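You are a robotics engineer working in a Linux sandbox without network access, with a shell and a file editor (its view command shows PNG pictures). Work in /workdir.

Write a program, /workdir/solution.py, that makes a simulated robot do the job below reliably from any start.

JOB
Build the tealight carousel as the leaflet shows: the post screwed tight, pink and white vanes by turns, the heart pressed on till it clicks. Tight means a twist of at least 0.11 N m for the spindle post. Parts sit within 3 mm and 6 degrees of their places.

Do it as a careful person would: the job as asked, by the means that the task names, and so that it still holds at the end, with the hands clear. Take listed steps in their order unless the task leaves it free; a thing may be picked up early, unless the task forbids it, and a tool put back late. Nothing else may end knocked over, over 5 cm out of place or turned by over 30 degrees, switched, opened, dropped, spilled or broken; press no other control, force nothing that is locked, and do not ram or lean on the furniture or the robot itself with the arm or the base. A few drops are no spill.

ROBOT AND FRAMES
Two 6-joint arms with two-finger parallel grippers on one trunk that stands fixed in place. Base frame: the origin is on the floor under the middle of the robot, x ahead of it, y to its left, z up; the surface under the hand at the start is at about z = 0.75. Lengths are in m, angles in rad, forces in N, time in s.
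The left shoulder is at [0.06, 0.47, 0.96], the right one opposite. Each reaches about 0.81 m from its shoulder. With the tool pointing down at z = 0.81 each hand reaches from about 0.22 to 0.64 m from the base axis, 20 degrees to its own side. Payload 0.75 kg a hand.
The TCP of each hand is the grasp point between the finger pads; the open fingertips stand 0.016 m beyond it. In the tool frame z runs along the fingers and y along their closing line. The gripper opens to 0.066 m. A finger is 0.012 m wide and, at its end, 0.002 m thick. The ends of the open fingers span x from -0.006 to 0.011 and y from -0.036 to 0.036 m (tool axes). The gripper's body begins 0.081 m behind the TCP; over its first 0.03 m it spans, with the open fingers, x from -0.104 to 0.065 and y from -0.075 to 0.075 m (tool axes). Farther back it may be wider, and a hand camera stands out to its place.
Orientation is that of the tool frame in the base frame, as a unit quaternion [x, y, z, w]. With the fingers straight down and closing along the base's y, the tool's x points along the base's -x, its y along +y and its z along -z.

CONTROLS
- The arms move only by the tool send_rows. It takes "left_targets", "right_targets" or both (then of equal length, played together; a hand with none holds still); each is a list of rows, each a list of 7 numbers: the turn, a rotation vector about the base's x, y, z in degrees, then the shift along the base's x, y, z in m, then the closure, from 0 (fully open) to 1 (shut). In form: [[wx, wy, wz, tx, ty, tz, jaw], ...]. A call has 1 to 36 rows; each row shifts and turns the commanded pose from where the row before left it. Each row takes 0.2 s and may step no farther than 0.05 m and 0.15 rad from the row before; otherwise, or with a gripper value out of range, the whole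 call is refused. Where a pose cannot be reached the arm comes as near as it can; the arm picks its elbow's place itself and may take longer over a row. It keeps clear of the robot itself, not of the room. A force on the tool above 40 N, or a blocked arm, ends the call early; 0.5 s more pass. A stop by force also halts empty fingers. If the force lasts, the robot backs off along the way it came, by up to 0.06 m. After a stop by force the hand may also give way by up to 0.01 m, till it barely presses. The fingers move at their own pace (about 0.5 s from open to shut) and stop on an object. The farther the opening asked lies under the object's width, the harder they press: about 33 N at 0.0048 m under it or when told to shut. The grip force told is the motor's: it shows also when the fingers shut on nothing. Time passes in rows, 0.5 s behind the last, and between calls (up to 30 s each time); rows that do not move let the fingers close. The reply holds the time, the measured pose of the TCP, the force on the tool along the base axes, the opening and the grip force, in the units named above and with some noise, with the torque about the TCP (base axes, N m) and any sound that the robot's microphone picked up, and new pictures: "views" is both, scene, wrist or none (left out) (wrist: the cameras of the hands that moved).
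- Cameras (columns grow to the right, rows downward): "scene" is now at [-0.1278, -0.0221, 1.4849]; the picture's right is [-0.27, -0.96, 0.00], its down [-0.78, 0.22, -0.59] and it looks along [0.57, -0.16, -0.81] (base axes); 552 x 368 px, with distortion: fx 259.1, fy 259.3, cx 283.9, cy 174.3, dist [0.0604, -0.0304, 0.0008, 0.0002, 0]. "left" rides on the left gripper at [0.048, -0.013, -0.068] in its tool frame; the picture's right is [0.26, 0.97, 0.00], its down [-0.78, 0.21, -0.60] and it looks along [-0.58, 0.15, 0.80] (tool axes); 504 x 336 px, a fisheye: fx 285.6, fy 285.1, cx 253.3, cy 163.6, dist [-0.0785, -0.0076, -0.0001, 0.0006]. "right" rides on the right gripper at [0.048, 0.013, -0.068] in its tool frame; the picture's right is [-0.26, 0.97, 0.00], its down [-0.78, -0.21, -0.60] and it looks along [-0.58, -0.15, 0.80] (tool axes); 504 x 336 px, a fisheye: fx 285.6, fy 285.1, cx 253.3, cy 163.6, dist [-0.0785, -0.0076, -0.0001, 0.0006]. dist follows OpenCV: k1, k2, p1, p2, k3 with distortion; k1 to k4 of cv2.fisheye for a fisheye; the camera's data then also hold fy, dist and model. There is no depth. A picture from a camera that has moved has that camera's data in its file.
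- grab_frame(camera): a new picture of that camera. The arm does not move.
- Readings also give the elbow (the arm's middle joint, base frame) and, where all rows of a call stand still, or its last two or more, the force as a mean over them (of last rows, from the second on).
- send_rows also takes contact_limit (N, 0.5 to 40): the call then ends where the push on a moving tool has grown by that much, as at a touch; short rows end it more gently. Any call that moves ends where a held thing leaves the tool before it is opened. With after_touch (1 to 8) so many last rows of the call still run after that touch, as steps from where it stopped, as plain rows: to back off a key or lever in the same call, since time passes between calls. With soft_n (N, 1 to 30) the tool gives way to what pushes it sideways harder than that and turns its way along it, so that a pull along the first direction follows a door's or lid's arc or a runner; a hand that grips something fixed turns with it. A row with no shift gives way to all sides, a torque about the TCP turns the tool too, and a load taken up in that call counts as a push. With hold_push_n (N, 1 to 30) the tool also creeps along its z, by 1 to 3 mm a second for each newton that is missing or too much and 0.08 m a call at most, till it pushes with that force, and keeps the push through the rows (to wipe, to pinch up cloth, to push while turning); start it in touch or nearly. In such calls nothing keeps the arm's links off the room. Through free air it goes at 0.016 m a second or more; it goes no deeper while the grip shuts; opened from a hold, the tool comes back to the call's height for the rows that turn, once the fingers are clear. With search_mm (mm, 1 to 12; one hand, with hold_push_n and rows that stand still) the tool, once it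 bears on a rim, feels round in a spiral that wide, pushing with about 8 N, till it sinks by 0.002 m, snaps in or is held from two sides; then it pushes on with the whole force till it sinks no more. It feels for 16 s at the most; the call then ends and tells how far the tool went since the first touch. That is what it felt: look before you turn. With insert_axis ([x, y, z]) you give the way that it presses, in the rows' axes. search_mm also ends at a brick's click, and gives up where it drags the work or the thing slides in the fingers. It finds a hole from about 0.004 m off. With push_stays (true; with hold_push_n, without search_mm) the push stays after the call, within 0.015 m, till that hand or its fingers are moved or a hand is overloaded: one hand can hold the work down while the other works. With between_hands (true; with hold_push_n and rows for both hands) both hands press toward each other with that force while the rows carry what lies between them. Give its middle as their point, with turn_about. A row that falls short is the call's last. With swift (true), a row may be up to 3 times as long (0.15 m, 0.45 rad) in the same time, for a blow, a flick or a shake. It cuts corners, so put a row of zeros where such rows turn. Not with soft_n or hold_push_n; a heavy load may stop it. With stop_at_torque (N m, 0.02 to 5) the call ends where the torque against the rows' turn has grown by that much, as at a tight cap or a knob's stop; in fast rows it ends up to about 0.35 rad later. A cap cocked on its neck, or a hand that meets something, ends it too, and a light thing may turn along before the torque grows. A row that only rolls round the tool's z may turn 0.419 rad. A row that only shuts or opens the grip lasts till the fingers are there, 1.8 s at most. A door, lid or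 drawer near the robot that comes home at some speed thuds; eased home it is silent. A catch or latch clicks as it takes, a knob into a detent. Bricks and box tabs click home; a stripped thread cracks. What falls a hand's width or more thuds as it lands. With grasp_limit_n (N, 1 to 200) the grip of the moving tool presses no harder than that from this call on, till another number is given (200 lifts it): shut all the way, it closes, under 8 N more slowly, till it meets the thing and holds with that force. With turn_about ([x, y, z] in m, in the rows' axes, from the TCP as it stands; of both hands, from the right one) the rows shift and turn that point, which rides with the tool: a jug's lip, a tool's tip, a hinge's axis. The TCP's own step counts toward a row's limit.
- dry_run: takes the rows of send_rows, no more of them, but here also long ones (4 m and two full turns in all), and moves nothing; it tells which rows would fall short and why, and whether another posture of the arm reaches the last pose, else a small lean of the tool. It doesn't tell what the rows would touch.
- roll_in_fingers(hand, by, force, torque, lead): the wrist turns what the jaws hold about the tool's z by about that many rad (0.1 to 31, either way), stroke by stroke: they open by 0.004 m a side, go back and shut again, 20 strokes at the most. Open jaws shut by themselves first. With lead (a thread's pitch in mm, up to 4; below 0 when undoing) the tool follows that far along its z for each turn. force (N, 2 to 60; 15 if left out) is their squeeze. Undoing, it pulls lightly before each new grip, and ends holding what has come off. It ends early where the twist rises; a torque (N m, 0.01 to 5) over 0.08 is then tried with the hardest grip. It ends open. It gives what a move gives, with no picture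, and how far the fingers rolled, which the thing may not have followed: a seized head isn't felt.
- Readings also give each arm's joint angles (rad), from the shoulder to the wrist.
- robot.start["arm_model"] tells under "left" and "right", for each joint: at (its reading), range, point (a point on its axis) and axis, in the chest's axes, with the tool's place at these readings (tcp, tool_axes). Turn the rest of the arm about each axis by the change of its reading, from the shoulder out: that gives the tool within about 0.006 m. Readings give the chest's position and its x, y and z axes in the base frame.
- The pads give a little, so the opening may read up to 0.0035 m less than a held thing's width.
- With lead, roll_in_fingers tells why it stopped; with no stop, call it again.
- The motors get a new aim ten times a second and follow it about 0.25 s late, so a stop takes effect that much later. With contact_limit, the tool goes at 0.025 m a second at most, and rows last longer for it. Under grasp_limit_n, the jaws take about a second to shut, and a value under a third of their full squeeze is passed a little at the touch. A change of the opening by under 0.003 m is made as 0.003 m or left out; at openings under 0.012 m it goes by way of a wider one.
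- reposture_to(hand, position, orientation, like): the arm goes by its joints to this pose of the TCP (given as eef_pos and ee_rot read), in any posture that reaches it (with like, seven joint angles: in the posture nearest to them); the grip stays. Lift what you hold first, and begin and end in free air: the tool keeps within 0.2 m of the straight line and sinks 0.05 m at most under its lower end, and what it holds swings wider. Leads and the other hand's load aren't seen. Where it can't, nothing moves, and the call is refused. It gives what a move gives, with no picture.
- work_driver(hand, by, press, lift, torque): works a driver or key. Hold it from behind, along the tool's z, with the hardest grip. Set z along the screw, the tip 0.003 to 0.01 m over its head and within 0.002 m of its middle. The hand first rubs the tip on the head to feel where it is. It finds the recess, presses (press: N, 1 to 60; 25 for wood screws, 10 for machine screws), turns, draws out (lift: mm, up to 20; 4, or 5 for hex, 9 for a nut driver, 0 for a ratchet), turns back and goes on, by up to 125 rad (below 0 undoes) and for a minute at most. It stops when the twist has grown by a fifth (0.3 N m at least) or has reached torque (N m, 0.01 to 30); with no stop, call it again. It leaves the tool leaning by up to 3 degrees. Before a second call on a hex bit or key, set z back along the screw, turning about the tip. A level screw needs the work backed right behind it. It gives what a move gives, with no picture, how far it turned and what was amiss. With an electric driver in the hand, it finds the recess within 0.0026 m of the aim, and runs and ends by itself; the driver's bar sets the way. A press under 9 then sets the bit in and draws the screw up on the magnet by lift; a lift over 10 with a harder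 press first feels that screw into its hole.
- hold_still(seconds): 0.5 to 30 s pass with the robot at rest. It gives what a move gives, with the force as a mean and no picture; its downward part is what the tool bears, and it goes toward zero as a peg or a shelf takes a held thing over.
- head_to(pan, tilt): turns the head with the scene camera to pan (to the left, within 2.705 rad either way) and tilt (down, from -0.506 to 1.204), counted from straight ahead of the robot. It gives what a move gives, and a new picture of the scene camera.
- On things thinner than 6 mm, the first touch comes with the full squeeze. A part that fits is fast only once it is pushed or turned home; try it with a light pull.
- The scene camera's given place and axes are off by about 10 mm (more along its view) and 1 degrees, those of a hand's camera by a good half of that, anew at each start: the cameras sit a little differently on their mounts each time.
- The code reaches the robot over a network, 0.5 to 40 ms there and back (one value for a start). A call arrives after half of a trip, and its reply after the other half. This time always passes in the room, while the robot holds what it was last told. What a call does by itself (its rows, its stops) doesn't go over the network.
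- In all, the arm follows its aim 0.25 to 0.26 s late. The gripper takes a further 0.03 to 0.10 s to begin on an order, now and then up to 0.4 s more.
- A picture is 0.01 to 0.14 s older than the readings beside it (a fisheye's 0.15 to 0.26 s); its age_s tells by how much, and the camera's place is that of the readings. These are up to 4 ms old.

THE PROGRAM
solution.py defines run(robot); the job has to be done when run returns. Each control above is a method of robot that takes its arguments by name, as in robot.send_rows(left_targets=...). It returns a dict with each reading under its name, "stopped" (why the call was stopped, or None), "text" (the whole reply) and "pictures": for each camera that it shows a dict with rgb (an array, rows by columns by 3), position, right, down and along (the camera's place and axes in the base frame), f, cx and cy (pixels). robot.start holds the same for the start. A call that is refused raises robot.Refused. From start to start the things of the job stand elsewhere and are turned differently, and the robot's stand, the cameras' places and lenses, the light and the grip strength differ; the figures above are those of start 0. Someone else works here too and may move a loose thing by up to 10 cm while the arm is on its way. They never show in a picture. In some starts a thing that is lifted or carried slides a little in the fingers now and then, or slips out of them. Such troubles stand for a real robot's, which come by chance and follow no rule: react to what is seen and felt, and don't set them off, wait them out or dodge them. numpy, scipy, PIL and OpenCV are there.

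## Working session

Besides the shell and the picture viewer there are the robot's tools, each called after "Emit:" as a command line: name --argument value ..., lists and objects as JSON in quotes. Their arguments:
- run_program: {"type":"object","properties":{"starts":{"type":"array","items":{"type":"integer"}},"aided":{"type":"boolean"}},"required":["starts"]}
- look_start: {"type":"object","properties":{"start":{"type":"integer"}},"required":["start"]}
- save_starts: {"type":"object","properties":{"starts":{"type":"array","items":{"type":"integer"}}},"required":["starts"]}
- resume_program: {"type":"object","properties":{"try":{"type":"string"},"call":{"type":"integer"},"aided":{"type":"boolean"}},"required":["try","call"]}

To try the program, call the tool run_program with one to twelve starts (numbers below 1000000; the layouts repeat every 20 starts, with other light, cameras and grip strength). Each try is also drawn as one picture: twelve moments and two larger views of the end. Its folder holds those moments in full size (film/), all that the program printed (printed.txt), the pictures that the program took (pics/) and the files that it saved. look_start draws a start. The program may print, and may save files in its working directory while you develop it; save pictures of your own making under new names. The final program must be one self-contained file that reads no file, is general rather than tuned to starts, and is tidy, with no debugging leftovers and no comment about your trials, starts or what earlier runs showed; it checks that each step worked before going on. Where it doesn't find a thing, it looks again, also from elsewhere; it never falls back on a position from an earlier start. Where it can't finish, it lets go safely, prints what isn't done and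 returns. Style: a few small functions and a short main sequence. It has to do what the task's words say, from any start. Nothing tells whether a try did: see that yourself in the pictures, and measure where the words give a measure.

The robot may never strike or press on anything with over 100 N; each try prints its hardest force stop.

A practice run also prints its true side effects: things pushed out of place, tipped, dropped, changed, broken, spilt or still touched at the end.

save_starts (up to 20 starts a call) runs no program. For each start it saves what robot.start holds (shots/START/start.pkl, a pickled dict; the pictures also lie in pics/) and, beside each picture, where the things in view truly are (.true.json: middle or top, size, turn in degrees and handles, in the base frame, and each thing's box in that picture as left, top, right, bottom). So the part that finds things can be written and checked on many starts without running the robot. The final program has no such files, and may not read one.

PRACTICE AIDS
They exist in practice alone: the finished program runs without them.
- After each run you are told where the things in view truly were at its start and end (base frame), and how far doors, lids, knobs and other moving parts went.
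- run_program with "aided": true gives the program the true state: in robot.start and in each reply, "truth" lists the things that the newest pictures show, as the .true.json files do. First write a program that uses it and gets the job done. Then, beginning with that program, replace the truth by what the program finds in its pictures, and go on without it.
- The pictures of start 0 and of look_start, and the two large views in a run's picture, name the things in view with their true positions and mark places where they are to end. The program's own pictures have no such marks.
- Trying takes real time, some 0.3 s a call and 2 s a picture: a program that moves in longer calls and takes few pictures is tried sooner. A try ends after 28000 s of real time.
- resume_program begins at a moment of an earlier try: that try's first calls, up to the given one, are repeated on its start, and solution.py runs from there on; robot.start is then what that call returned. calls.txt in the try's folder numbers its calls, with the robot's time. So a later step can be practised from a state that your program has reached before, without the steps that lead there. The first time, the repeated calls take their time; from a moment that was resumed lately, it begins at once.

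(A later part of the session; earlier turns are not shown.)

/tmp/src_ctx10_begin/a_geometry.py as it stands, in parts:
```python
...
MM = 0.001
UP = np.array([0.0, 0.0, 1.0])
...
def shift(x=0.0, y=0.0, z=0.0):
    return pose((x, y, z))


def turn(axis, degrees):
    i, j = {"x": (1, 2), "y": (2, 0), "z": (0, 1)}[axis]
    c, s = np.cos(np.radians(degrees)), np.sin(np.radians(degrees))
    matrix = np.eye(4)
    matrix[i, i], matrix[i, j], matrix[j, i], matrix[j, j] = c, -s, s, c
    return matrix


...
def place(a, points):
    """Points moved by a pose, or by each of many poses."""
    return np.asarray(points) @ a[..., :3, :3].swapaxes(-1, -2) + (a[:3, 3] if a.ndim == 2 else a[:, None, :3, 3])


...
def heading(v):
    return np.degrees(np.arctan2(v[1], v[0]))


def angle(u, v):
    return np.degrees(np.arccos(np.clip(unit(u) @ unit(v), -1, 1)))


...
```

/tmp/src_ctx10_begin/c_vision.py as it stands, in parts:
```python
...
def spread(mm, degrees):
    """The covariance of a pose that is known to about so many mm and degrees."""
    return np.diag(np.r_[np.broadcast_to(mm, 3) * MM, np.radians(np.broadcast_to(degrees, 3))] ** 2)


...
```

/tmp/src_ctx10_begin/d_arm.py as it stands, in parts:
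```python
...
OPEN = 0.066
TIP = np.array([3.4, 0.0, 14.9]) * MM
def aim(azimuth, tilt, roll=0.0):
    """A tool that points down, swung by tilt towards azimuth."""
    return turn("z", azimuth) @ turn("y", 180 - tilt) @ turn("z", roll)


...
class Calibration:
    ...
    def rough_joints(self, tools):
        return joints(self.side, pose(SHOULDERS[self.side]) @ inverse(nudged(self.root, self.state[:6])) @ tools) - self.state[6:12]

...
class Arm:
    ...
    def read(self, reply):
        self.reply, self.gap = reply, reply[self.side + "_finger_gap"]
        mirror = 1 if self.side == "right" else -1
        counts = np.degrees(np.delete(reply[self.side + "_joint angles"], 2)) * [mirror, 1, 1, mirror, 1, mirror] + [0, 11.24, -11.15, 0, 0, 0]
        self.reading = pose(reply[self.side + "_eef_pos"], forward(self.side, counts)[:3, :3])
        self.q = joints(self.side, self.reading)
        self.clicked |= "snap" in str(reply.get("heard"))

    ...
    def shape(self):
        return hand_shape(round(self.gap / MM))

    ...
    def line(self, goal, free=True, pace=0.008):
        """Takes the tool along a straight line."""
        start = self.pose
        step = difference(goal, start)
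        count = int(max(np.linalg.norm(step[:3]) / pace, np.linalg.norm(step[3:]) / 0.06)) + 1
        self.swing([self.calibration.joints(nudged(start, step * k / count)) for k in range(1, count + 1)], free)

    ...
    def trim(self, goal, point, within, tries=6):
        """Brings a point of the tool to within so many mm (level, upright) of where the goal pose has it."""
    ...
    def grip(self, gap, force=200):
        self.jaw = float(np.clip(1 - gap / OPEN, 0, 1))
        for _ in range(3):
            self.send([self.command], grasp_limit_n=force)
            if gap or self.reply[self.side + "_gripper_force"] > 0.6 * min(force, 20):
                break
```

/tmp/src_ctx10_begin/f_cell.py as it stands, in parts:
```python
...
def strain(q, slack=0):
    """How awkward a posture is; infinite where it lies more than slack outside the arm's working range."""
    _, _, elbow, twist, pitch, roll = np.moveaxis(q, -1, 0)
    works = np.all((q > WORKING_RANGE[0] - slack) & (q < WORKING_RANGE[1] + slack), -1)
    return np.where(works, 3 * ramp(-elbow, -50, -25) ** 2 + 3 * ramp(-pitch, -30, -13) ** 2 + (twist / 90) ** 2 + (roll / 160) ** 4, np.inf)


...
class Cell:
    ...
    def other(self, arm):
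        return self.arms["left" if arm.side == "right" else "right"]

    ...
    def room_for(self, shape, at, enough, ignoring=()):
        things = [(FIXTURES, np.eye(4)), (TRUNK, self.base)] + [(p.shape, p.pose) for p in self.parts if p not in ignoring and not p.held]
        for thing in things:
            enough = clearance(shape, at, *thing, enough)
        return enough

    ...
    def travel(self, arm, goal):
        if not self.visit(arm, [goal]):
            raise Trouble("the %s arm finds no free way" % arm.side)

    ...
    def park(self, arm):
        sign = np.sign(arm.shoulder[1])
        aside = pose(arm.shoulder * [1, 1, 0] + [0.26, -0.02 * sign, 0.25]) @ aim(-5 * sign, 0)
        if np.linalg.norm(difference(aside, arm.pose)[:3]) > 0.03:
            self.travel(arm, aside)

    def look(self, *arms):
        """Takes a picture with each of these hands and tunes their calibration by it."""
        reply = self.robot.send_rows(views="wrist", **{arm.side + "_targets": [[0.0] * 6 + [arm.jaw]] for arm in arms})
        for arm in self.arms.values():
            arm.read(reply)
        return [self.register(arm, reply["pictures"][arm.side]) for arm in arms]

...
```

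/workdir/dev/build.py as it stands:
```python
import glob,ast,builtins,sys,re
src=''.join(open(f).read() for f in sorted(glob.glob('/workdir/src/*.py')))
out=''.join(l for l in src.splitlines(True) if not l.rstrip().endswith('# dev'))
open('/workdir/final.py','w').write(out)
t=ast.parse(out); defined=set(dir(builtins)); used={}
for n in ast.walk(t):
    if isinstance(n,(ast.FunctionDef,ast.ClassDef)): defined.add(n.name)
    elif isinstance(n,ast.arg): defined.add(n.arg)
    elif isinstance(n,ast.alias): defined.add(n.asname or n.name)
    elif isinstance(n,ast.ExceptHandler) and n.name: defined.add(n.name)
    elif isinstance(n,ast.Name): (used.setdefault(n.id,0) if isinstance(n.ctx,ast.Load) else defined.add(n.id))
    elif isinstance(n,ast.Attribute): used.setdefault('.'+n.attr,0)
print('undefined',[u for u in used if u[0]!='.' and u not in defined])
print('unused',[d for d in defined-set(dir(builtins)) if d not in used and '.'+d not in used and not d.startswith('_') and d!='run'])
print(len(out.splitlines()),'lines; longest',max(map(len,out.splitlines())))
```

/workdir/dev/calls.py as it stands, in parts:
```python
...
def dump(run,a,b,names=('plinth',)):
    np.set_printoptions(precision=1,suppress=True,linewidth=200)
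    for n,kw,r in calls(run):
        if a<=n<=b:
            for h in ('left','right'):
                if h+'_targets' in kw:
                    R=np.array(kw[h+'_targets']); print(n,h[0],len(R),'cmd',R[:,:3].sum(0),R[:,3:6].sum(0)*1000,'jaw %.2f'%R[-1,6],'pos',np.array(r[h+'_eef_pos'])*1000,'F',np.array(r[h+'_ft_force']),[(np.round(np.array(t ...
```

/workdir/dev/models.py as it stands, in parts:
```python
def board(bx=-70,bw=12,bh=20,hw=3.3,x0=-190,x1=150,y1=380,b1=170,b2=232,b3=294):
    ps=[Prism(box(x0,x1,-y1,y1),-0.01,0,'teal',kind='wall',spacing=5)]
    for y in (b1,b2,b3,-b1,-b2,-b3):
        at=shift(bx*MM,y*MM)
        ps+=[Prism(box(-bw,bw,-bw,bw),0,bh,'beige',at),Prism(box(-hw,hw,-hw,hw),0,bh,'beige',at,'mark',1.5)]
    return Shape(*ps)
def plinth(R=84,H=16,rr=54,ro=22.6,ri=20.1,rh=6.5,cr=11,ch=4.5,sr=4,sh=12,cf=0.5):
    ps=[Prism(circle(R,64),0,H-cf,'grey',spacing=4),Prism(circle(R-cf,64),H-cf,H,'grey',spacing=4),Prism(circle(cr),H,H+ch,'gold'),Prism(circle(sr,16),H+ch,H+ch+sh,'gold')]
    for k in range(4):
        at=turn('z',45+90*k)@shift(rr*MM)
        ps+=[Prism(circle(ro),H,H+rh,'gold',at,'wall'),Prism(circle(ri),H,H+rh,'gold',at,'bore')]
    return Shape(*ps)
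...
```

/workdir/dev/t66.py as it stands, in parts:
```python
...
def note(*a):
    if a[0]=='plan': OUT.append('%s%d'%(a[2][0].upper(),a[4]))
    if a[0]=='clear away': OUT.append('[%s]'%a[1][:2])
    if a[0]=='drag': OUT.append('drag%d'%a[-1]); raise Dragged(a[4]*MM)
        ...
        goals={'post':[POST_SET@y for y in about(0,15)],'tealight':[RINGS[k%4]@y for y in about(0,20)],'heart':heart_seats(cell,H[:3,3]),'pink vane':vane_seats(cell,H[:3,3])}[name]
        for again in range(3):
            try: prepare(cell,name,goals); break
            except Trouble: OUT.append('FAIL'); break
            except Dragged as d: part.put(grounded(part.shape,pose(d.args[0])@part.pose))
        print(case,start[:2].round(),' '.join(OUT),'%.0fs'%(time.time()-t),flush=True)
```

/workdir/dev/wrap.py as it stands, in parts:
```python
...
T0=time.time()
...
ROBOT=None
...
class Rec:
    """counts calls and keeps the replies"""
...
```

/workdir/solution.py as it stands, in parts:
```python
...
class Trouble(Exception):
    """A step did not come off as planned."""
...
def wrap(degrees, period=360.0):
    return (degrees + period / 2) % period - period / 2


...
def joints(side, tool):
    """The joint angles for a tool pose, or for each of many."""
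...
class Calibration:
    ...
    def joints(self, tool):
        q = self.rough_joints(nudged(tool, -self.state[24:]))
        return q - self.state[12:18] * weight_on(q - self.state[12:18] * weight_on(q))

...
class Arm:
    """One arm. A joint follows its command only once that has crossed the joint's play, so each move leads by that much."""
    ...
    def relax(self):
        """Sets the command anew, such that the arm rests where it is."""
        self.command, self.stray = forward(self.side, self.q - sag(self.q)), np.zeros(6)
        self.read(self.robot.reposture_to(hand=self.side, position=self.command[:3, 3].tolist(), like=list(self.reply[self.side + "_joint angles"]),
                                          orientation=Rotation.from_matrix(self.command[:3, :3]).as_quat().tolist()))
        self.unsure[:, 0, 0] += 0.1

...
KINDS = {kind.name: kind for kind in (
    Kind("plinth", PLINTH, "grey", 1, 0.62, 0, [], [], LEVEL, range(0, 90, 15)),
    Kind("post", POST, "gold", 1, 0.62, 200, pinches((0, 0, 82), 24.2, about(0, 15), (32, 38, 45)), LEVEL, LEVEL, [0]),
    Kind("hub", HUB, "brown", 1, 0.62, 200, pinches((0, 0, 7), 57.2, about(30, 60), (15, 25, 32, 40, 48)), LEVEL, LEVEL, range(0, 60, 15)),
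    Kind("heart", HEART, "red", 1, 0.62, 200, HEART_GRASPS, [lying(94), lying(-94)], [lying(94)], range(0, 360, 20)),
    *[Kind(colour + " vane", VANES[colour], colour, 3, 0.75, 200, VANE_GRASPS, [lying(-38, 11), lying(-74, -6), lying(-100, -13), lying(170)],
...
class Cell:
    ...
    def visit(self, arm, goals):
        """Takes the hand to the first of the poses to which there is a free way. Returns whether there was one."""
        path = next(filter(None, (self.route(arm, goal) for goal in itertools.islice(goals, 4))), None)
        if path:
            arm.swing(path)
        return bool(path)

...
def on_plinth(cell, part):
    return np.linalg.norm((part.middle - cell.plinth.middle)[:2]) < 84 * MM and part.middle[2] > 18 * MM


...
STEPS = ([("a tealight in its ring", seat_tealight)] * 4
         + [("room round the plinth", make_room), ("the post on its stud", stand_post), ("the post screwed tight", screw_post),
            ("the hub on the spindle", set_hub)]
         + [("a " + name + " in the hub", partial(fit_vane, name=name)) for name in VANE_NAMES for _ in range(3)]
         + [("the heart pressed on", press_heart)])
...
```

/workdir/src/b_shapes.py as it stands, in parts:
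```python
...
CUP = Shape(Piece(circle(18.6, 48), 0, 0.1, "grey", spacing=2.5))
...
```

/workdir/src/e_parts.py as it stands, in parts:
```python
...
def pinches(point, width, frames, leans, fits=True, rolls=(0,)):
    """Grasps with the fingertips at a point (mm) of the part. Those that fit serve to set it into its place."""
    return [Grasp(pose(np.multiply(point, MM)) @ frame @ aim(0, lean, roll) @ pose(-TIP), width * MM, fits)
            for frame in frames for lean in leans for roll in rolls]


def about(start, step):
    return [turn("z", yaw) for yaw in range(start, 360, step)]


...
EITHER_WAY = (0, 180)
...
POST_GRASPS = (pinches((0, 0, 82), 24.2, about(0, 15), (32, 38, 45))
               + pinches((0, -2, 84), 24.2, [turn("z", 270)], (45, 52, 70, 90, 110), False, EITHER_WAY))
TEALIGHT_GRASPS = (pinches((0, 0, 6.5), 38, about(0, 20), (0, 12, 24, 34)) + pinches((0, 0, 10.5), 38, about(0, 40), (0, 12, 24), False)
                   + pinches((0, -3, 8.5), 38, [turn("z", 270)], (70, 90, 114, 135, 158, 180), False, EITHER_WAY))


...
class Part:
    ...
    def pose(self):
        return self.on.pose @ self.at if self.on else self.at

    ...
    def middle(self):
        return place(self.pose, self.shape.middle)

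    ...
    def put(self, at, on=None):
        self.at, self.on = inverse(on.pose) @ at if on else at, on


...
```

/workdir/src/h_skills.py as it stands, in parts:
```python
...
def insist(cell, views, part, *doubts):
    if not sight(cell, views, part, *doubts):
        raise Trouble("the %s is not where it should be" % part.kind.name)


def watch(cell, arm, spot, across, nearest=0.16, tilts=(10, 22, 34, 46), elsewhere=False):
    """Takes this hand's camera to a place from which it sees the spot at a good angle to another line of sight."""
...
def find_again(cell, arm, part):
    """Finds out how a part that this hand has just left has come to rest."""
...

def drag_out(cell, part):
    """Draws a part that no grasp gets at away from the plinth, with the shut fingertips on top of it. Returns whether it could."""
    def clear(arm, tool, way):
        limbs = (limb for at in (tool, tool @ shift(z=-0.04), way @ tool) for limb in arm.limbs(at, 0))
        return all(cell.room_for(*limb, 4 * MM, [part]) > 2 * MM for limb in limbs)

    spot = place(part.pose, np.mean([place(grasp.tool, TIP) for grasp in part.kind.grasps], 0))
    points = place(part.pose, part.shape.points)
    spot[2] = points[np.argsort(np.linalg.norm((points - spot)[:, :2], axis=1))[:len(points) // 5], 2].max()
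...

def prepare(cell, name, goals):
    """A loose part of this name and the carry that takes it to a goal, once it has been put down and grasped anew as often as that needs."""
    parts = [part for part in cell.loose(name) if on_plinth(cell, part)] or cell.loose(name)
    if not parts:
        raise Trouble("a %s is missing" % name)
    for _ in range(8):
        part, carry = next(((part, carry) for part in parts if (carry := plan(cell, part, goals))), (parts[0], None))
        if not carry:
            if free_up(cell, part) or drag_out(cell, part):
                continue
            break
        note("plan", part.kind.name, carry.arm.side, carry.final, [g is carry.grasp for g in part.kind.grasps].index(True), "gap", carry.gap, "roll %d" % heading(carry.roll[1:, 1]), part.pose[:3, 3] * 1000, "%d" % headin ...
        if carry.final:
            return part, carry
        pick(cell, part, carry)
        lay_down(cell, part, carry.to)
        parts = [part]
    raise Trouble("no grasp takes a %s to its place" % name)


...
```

```bash
cd /workdir; cat /tmp/a.txt /tmp/b.txt | cut -c1-80 | paste - - | expand -t 70
```

```text
post [135. 268.] L77 >90 L56 0s                                       post [-146. -129.] R59 0s
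post [-153. -103.] R53 0s                                             post [ 123. -102.] drag34 drag34 drag19 4s
post [ 20. 302.] L78 >90 L53 0s                                       post [-127.   87.] L56 0s
post [-154.  -85.] [hu] >0 R76 >90 R53 1s                             post [ 99. 301.] L59 0s
post [ 100. -297.] R59 0s                                             post [  11. -223.] R56 0s
post [-154.  -64.] [hu] >0 R79 >90 R53 2s                             post [ 122. -103.] [hu] >0 [hu] >0 R59 2s
post [129. -48.] [hu] >0 R75 >0 R42 1s                                post [ 105. -126.] drag19 R59 1s
edge [-100. -183.] R33 >76 R29 1s                                     edge [-117.  -63.] R60 >76 R28 0s
edge [-117.  -17.] R26 0s                                             edge [-95. -46.] drag34 R27 2s
edge [ 77. 187.] L29 0s                                               edge [-170.  -90.] R29 0s
edge [ 71. 145.] L28 0s                                               edge [ -18. -116.] R24 >76 R28 0s
edge [ 122. -124.] drag34 R23 >94 R0 2s                               edge [  24. -237.] R28 0s
edge [103.  51.] drag45 drag34 L34 >76 L28 4s                         edge [-118. -132.] R29 0s
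edge [ -70. -134.] drag19 R31 >76 R29 4s                              edge [-173.   44.] L29 0s
heart [89. 58.] drag45 L52 >94 L36 2s                                 heart [ 37. -98.] R52 >94 R36 0s
heart [ 46. 102.] L47 >94 L36 0s                                      heart [-109.   13.] R59 >94 R36 1s
heart [-62. -92.] R52 >94 R36 0s                                      heart [109.  -4.] FAIL 1s
heart [-98.  52.] R52 >94 R36 0s                                      heart [ -28. -105.] R47 >94 R36 0s
heart [-48.  98.] [he] >94 L37 2s                                     heart [-67.  79.] [he] >94 L36 1s
heart [79. 67.] drag45 L46 >94 R37 2s                                 heart [  -4. -110.] R52 >94 R36 1s
heart [ -31. -105.] R52 >94 R36 0s                                    heart [ 58. -86.] drag34 drag19 R39 >94 R36 2s
ontop [54. -9.] FAIL 1s                                               ontop [ 47. -28.] drag61 drag34 R52 >94 R36 3s
ontop [-15. -47.] R48 >94 R36 0s                                      ontop [-39. -18.] drag61 R59 >94 R36 3s
ontop [49. 24.] drag61 drag45 drag34 3s                               ontop [-51.  27.] drag54 L36 2s
ontop [ 55. -24.] drag61 R51 >94 R36 2s                               ontop [ 46. -35.] drag61 R36 2s
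ontop [-14. -55.] R48 >94 R36 0s                                      ontop [-63. -13.] R51 >94 R42 >94 R36 1s
ontop [-27.  36.] drag61 L59 >94 L36 3s                               ontop [  1. -53.] drag54 R59 >94 R36 2s
ontop [43. 44.] drag54 drag34 [he] >94 L55 >94 L36 3s                 ontop [24. 61.] L60 >94 L36 0s
up [-110. -128.] R103 >56 L2 1s                                       up [ 73. -92.] drag34 drag34 drag34 15s
up [135. 268.] L106 >158 R103 >56 L62 1s                              up [-146. -129.] R103 >56 L71 0s
up [-148.  184.] L108 >158 L107 >158 L103 >56 L2 1s                   up [-153. -103.] R103 >56 L61 0s
up [ 123. -102.] drag34 drag34 drag34 14s                             up [-74. 123.] L103 >56 L67 1s
up [  46. -154.] R106 >158 R103 >56 L2 1s                             up [-127.   87.] L103 >56 L62 1s
up [-154.  -85.] R107 >158 R103 >56 L62 1s                            up [ 99. 301.] [pi] >99 L103 >56 L67 2s
up [123. -56.] drag54 drag34 drag34 11s                               up [  95. -194.] drag20 R105 >158 R103 >56 L61 4s
side [-114.  170.] [wh] >39 L99 >56 L2 2s                             side [-154.  -64.] R100 >56 R71 0s
side [ 122. -103.] drag34 drag34 drag34 16s                           side [  85. -217.] R103 >56 L71 0s
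side [  89. -181.] R99 >56 L62 0s                                     side [ -98. -139.] drag19 R99 >56 L63 5s
side [129. -48.] FAIL 4s                                              side [ 105. -126.] drag34 drag34 drag19 10s
side [-129. -234.] R102 >56 L63 0s                                    side [-135.  -72.] R99 >56 L63 0s
side [-128.  -19.] L100 >56 L2 0s                                     side [-100.  -48.] R101 >56 R11 0s
side [ 99. 238.] L102 >56 L6 0s                                       side [  31. -310.] R102 >56 R67 1s
vane [-72. -80.] L66 >170 L57 >99 L37 >39 L5 4s                       vane [-104.   27.] R57 >99 L34 >39 L3 2s
vane [91. 60.] drag34 [pi] >170 L26 >170 L57 >99 L37 >39 L5 15s       vane [ 47. 104.] L58 >99 L34 >39 L3 2s
vane [ -29. -108.] R57 >99 L34 >39 L3 3s                              vane [-49. 101.] L65 >170 L57 >99 L37 >39 L5 5s
vane [  -4. -113.] [pi] >170 R62 >170 R57 >99 L34 >39 L3 8s           vane [106. -18.] FAIL 12s
vane [ -31. -100.] R57 >99 L34 >39 L3 3s                              vane [101. -45.] FAIL 11s
vane [ -26. -105.] R57 >99 L34 >39 L3 3s                              vane [77. 80.] [pi] >170 L65 >170 L57 >99 L37 >39 L5 9s
vane [-35. -99.] [pi] >170 R62 >170 R57 >99 L34 >39 L3 6s             vane [  26. -105.] R65 >170 R57 >99 L34 >39 L3 4s
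```

```bash
cd /workdir; python - <<'E'
def sub(path, old, new):
    s=open(path).read(); assert s.count(old)==1,(path,old,s.count(old)); open(path,'w').write(s.replace(old,new))
P='src/e_parts.py'
sub(P,'''               + pinches((0, -2, 84), 24.2, [turn("z", 270)], (45, 52, 70, 90, 110), False, EITHER_WAY))
''','''               + pinches((0, -2, 84), 24.2, about(240, 15)[:5], (45, 52, 70, 90, 110), False, EITHER_WAY))
''')
sub(P,'''                   + pinches((0, -3, 8.5), 38, [turn("z", 270)], (70, 90, 114, 135, 158, 180), False, EITHER_WAY))
''','''                   + pinches((0, -3, 8.5), 38, about(250, 20)[:3], (70, 90, 114), False, EITHER_WAY)
                   + pinches((0, 0, 9), 38, about(0, 30), (135, 158), False, EITHER_WAY))
''')
H='src/h_skills.py'
s=open(H).read(); a=s.index('def drag_out('); b=s.index('def prepare(')
s=s[:a]+'''def ways_to_drag(cell, part, spot):
    """The arm, its pose with the fingertips on this spot of the part, and the shift that draws the part towards the open board."""
    def clear(arm, tool, way):
        limbs = (limb for at in (tool, tool @ shift(z=-0.04), way @ tool) for limb in arm.limbs(at, 0))
        return all(cell.room_for(*limb, 4 * MM, [part]) > 2 * MM for limb in limbs)

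    towards = heading([0, 0.25 * np.sign(spot[1] - cell.plinth.middle[1]), 0] - spot)
    for skew in (0, 25, -25, 50, -50, 75, -75, 100, -100):
        step = place(turn("z", towards + skew), [0.06, 0, 0])
        if all(cell.room_for(part.shape, pose(step * share + 3 * MM * UP) @ part.pose, MM, [part]) > 0 for share in (0.33, 0.67, 1)):
            options = [(arm, pose(spot) @ aim(azimuth, tilt, roll) @ pose(-TIP), pose(step)) for arm in cell.arms.values()
                       for azimuth in range(0, 360, 15) for tilt in (20, 35, 45, 55, 62) for roll in EITHER_WAY]
            costs = [strain(arm.calibration.rough_joints(np.array([tool, way @ tool]))).sum() for arm, tool, way in options]
            yield from (options[k] for k in np.argsort(costs) if costs[k] < 8 and clear(*options[k]))


def drag_out(cell, part):
    """Slides a part that no grasp gets at, with the shut fingertips on top of it. Returns whether it could."""
    spot = place(part.pose, np.mean([place(grasp.tool, TIP) for grasp in part.kind.grasps], 0))
    points = place(part.pose, part.shape.points)
    spot[2] = points[np.argsort(np.linalg.norm((points - spot)[:, :2], axis=1))[:len(points) // 5], 2].max()
    arm, tool, way = next(ways_to_drag(cell, part, spot), (None, None, None))
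    if not arm:
        return False
    note("drag", part.kind.name, arm.side, spot * 1000, way[:3, 3] * 1000, angle(tool[:3, 2], -UP))  # dev
    cell.park(cell.other(arm))
    arm.grip(OPEN)
    watch(cell, arm, part.middle, [1, 0, 0], tilts=(10, 25, 40, 55))
    before = part.middle
    insist(cell, cell.look(arm), part, spread(3, 6))
    tool = pose(part.middle - before) @ tool
    arm.grip(0)
    cell.travel(arm, tool @ shift(z=-0.04))
    arm.line(shift(z=0.006) @ tool)
    arm.trim(shift(z=0.006) @ tool, TIP, (1.5, 2), 3)
    arm.line(shift(z=-0.005) @ tool, free=False)
    note("  pressed", (tool - arm.pose)[:3, 3] * 1000, np.array(arm.reply[arm.side + "_ft_force"]))  # dev
    arm.line(shift(z=-0.005) @ way @ tool, free=False, pace=0.004)
    note("  dragged", (way @ tool - arm.pose)[:3, 3] * 1000, np.array(arm.reply[arm.side + "_ft_force"]))  # dev
    part.put(way @ part.pose)
    arm.line(shift(z=0.01) @ arm.pose @ shift(z=-0.04), free=False)
    find_again(cell, arm, part)
    return True


'''+s[b:]
open(H,'w').write(s)
E
sed -i 's/except Dragged as d: part.put(grounded(part.shape,pose(d.args\[0\])@part.pose))/except Dragged as d: at=pose(d.args[0])@part.pose; part.put(grounded(part.shape,at) if np.linalg.norm(place(at,part.shape.middle)[:2])>.095 else at)/; s/for again in range(3)/for again in range(5)/' dev/t66.py
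export OMP_NUM_THREADS=1; (timeout 570 python dev/t66.py post edge heart ontop > /tmp/a.txt 2>&1 & timeout 570 python dev/t66.py up side > /tmp/b.txt 2>&1; wait);  cat /tmp/a.txt /tmp/b.txt | grep -E "drag|FAIL|Error|\[..\]" | cut -c1-80 | paste - - | expand -t 70
```

```text
post [ 123. -102.] [hu] >0 R91 >90 R56 2s                             post [ 122. -103.] [hu] >0 R104 >0 R45 2s
post [129. -48.] [hu] >0 R95 >0 R42 2s                                post [ 105. -126.] drag19 R56 3s
edge [-95. -46.] drag34 R34 >76 L28 5s                                edge [ 122. -124.] drag34 R27 2s
edge [103.  51.] drag45 L60 >76 L28 3s                                edge [ -70. -134.] drag19 R31 >76 R29 3s
heart [89. 58.] drag45 L52 >94 L36 2s                                 heart [109.  -4.] drag54 R48 >94 R36 2s
heart [-48.  98.] [he] >94 L37 2s                                     heart [-67.  79.] [he] >94 L36 1s
heart [79. 67.] drag34 L46 >94 R37 1s                                 heart [ 58. -86.] drag34 R54 >94 R36 1s
ontop [54. -9.] drag61 R51 >94 R36 1s                                 ontop [ 47. -28.] drag61 drag45 R52 >94 R36 3s
ontop [-39. -18.] drag61 drag34 R36 6s                                ontop [49. 24.] drag61 drag34 L36 4s
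ontop [-51.  27.] drag61 L37 3s                                       ontop [ 55. -24.] drag61 R52 >94 R36 2s
ontop [ 46. -35.] drag54 drag34 R37 4s                                ontop [-27.  36.] drag61 L59 >94 L36 3s
ontop [  1. -53.] drag61 R59 >94 R36 2s                               ontop [43. 44.] drag54 drag34 L36 2s
up [123. -56.] drag45 R149 >158 R109 >56 L2 9s                        side [129. -48.] drag54 R100 >56 R66 8s
```

```bash
cd /workdir
cat > dev/driver.py <<'E'
exec(open('/workdir/dev/wrap.py').read())
_run = run
PEND = {}
class Enough(Exception): pass
def inject(n, DROP):
    """emulated slips: the fingers open in mid carry"""
    global pick
    rng = np.random.default_rng(n); _pick = pick; _send = Arm.send; count = {}
    def pick(cell, part, carry):
        PEND.clear(); key = part.kind.name.split()[-1]; chance, most = DROP.get(key, (0, 0))
        usual = any(angle(part.pose[2, :3], rest[2, :3]) < 30 for rest in part.kind.rests) or key == 'vane'
        if rng.random() < chance and count.get(key, 0) < most and usual and carry.final:
            count[key] = count.get(key, 0) + 1
            PEND.update(part=part, phase=rng.choice([1, 2, 3], p=[0.15, 0.7, 0.15]), count=0, cell=cell)
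        _pick(cell, part, carry)
    def send(self, commands, **options):
        if time.time() - T0 > LIMIT: raise Enough
        if PEND and PEND['part'].on is self and len(commands) > 3 and not options:
            PEND['count'] += 1
            if PEND['count'] == PEND['phase']:
                part, phase, cell = PEND['part'], PEND['phase'], PEND['cell']; PEND.clear()
                k = max(1, int(len(commands) * rng.uniform(0.3, 1)))
                _send(self, commands[:k]); jaw = self.jaw
                if part.kind.name == 'tealight' and rng.random() < 0.7:
                    for lean in (75, -75, 60, -60):
                        tool = shift(z=0.05) @ self.pose @ turn('y', lean)
                        if angle((tool @ part.at)[:3, 2], UP) > 55 and np.isfinite(strain(self.calibration.joints(tool))) and cell.visit(self, [tool]): break
                at = part.middle * 1000
                self.jaw = max(0, 1 - (self.gap + 0.01) / OPEN); _send(self, [self.command] * 4)
                self.jaw = jaw; _send(self, [self.command] * 4)
                self.relax()
                note('DROPPED', part.kind.name, 'phase', phase, at, 'gap', self.gap)
                raise Trouble('it slipped out')
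        return _send(self, commands, **options)
    Arm.send = send
_find_parts = find_parts
def find_parts(views, known):
    found = _find_parts(views, known)
    pickle.dump(([(v.key, v.pose, [(round(s.gapmm), a) for s, a in v.screens if hasattr(s, 'gapmm')]) for v in views],
                 [(p.kind.name, p.pose, p.fitted) for p in known], [(p.kind.name, p.pose) for p in found], ROBOT.last.get('truth')), open('stock_%d.pkl' % ROBOT.n, 'wb'))
    return found
_take_stock = take_stock
MISSING = [0]
def take_stock(cell):
    _take_stock(cell)
    note('ODD', [(p.kind.name, np.round(p.middle * 1000).tolist(), int(angle(p.pose[:3, 2], UP))) for p in cell.parts[1:] if not p.fitted and
                 (on_plinth(cell, p) or 'vane' not in p.kind.name and all(angle(p.pose[2, :3], r[2, :3]) > 12 for r in p.kind.rests))])
    if len(cell.parts) < 14:
        note('MISSING', [k.name for k in KINDS.values() if sum(p.kind is k for p in cell.parts) < k.count])
        MISSING[0] += 1
        if GROUPS and MISSING[0] > 2: raise Enough
def run(robot):
    n = int(os.getcwd().split('start')[-1])
    steps, drop = GROUPS.get(n, (None, None))
    if steps: STEPS[:] = [STEPS[k] for k in steps]
    if drop: inject(n, drop)
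    try: _run(Rec(robot))
    except Enough: print('gave up')
    note('END', [(t['name'], np.round(t['centre'], 4).tolist(), t.get('yaw'), t.get('tilt')) for t in ROBOT.last.get('truth', [])])
E
cat > /tmp/head.py <<'E'
LIMIT=4200
A=(range(8), dict(tealight=(.7,4),post=(.9,2),hub=(.9,2)))
B=(None, dict(vane=(.3,2),heart=(.9,2)))
C=([4,5,6,7,8,9,10,14], dict(post=(.9,1),vane=(.7,3),heart=(.9,3)))
GROUPS={86:A,87:A,88:A,89:A,90:A,91:A,92:B,93:B,94:B,95:C,96:C,97:C}
E
cat /tmp/head.py dev/driver.py > solution.py; python dev/build.py; export OMP_NUM_THREADS=1; (python dev/t38.py 0 1 2 3 4 5 6 7 8 9 > /tmp/a.txt 2>&1 & python dev/t38.py 10 11 12 13 14 15 16 17 18 19 > /tmp/b.txt 2>&1; wait); cat /tmp/a.txt /tmp/b.txt | cut -c1-190
```

```text
undefined []
unused []
1720 lines; longest 157
0  tR tR tR tR  pL hR pR>-74R>-38R pL>-38R pR>-38R wR>-38R wL!>-38L wL>-38L hR>R 15s
1  tL tR tL tR [p@0,-176:piR>-74] pL hR pR pL>-38L pR>-74L>-38L wL>-38L wR>-38L wL>-38L hR>L>L 13s
2  tL tR tL tL [p@-41,-141:piR>-74] pL hR pL>-38L pR>-38R pR>-38R wL>-74L>-38L wL>-38L wR hR 12s
3  tL tR tR tL  pL hR pR>-74R>-38R pL>-38L pR>-38R wL>-38L wL>-38L wR>-38R hR>R 11s
4  tL tL tL tL  pL hR pR>-38R pL pR>-38L wL>-38L wL>-38L wR>-38L hL 8s
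5  tL tL tL tL [w@-53,145:whL>-74] pL hR pR>-38L pL pR>-38R wL>-38L wR>-38R wL>-38L hRt 9s
6  tL tL tL tR [h@134,75:][p@-19,-139:piR>-74] pL hR pL>-38L pR>-38R pR>-38R wR>-38L wL>-38L wL hLt>L 14s
7  tL tR tL tR  pL hR pL>-38L pR pRt>-38R wL>-74L>-38L wR>-38R wL hR 10s
8  tR tR tR tR [h@22,-122:heR>][w@41,-241:piR>-38][w@41,-241:whR>-74] pL hR pL>-38L pR>-38R pR>-38R wR>-38R wL>-38L wL>-38R hR>R 18s
9  tL tL tL tL  pL hR>L pL>-38L pR pRt>-38L wL>-38L wL>-38L wR>-38L hR>L 11s
10  tL tL tL tL  pL hR pL>-38L pRt>-38R pR>-38R wLt>-38L wL>-38L wR>-38R hR>L 10s
11  tR tR tR tR  pL hR pL>-38L pR>-38R pR>-38R wL>-38L wR wL>-74L>-38L hR 7s
12  tR tL tR tR  pL hR pL>-38R pRt>-38R>-38R pR wR>-38R wL>-38L wL>-38L hR 13s
13  tR tR tR tL [w@-47,144:whRt!>-74] pL hR pR>-38R pR>-38R pL>-38L wR>-38R wL>-38L wR>-38R hR 14s
14  tL tR tR tL [w@24,153:] pL hR pR>-74R>-38R pR>-38R pL>-38L wL>-74L>-38L wL>-38L wR>-38R hR 16s
15  tL tR tL tL  pL hR pR>-38R pL pRt>-38R wL>-38L wL>-38L wR>-38L hR>L 8s
16  tL tL tL tL [h@113,35:heLt>] pL hR pL>-38L pR>-38L pRt>-38L wL>-38L wL>-38L wR>-38L hL>L 14s
17  tL tL tL tL [h@124,28:poL>][h@124,28:heL>] pL hR pL>-38L pR>-38L pRt>-38L wL>-38L wL>-38L wR! hR>L 12s
18  tR tL tR tR [h@25,-111:heR>] pL hR pL pR pRt>-38R wL>-38L wR>-38R wL hR>R 10s
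19  tL tL tL tL  pL hR pL>-38L pR!>-74R>-38R pRt>-38R wL>-38L wL>-74L>-38L wR>-38R hR 17s
```

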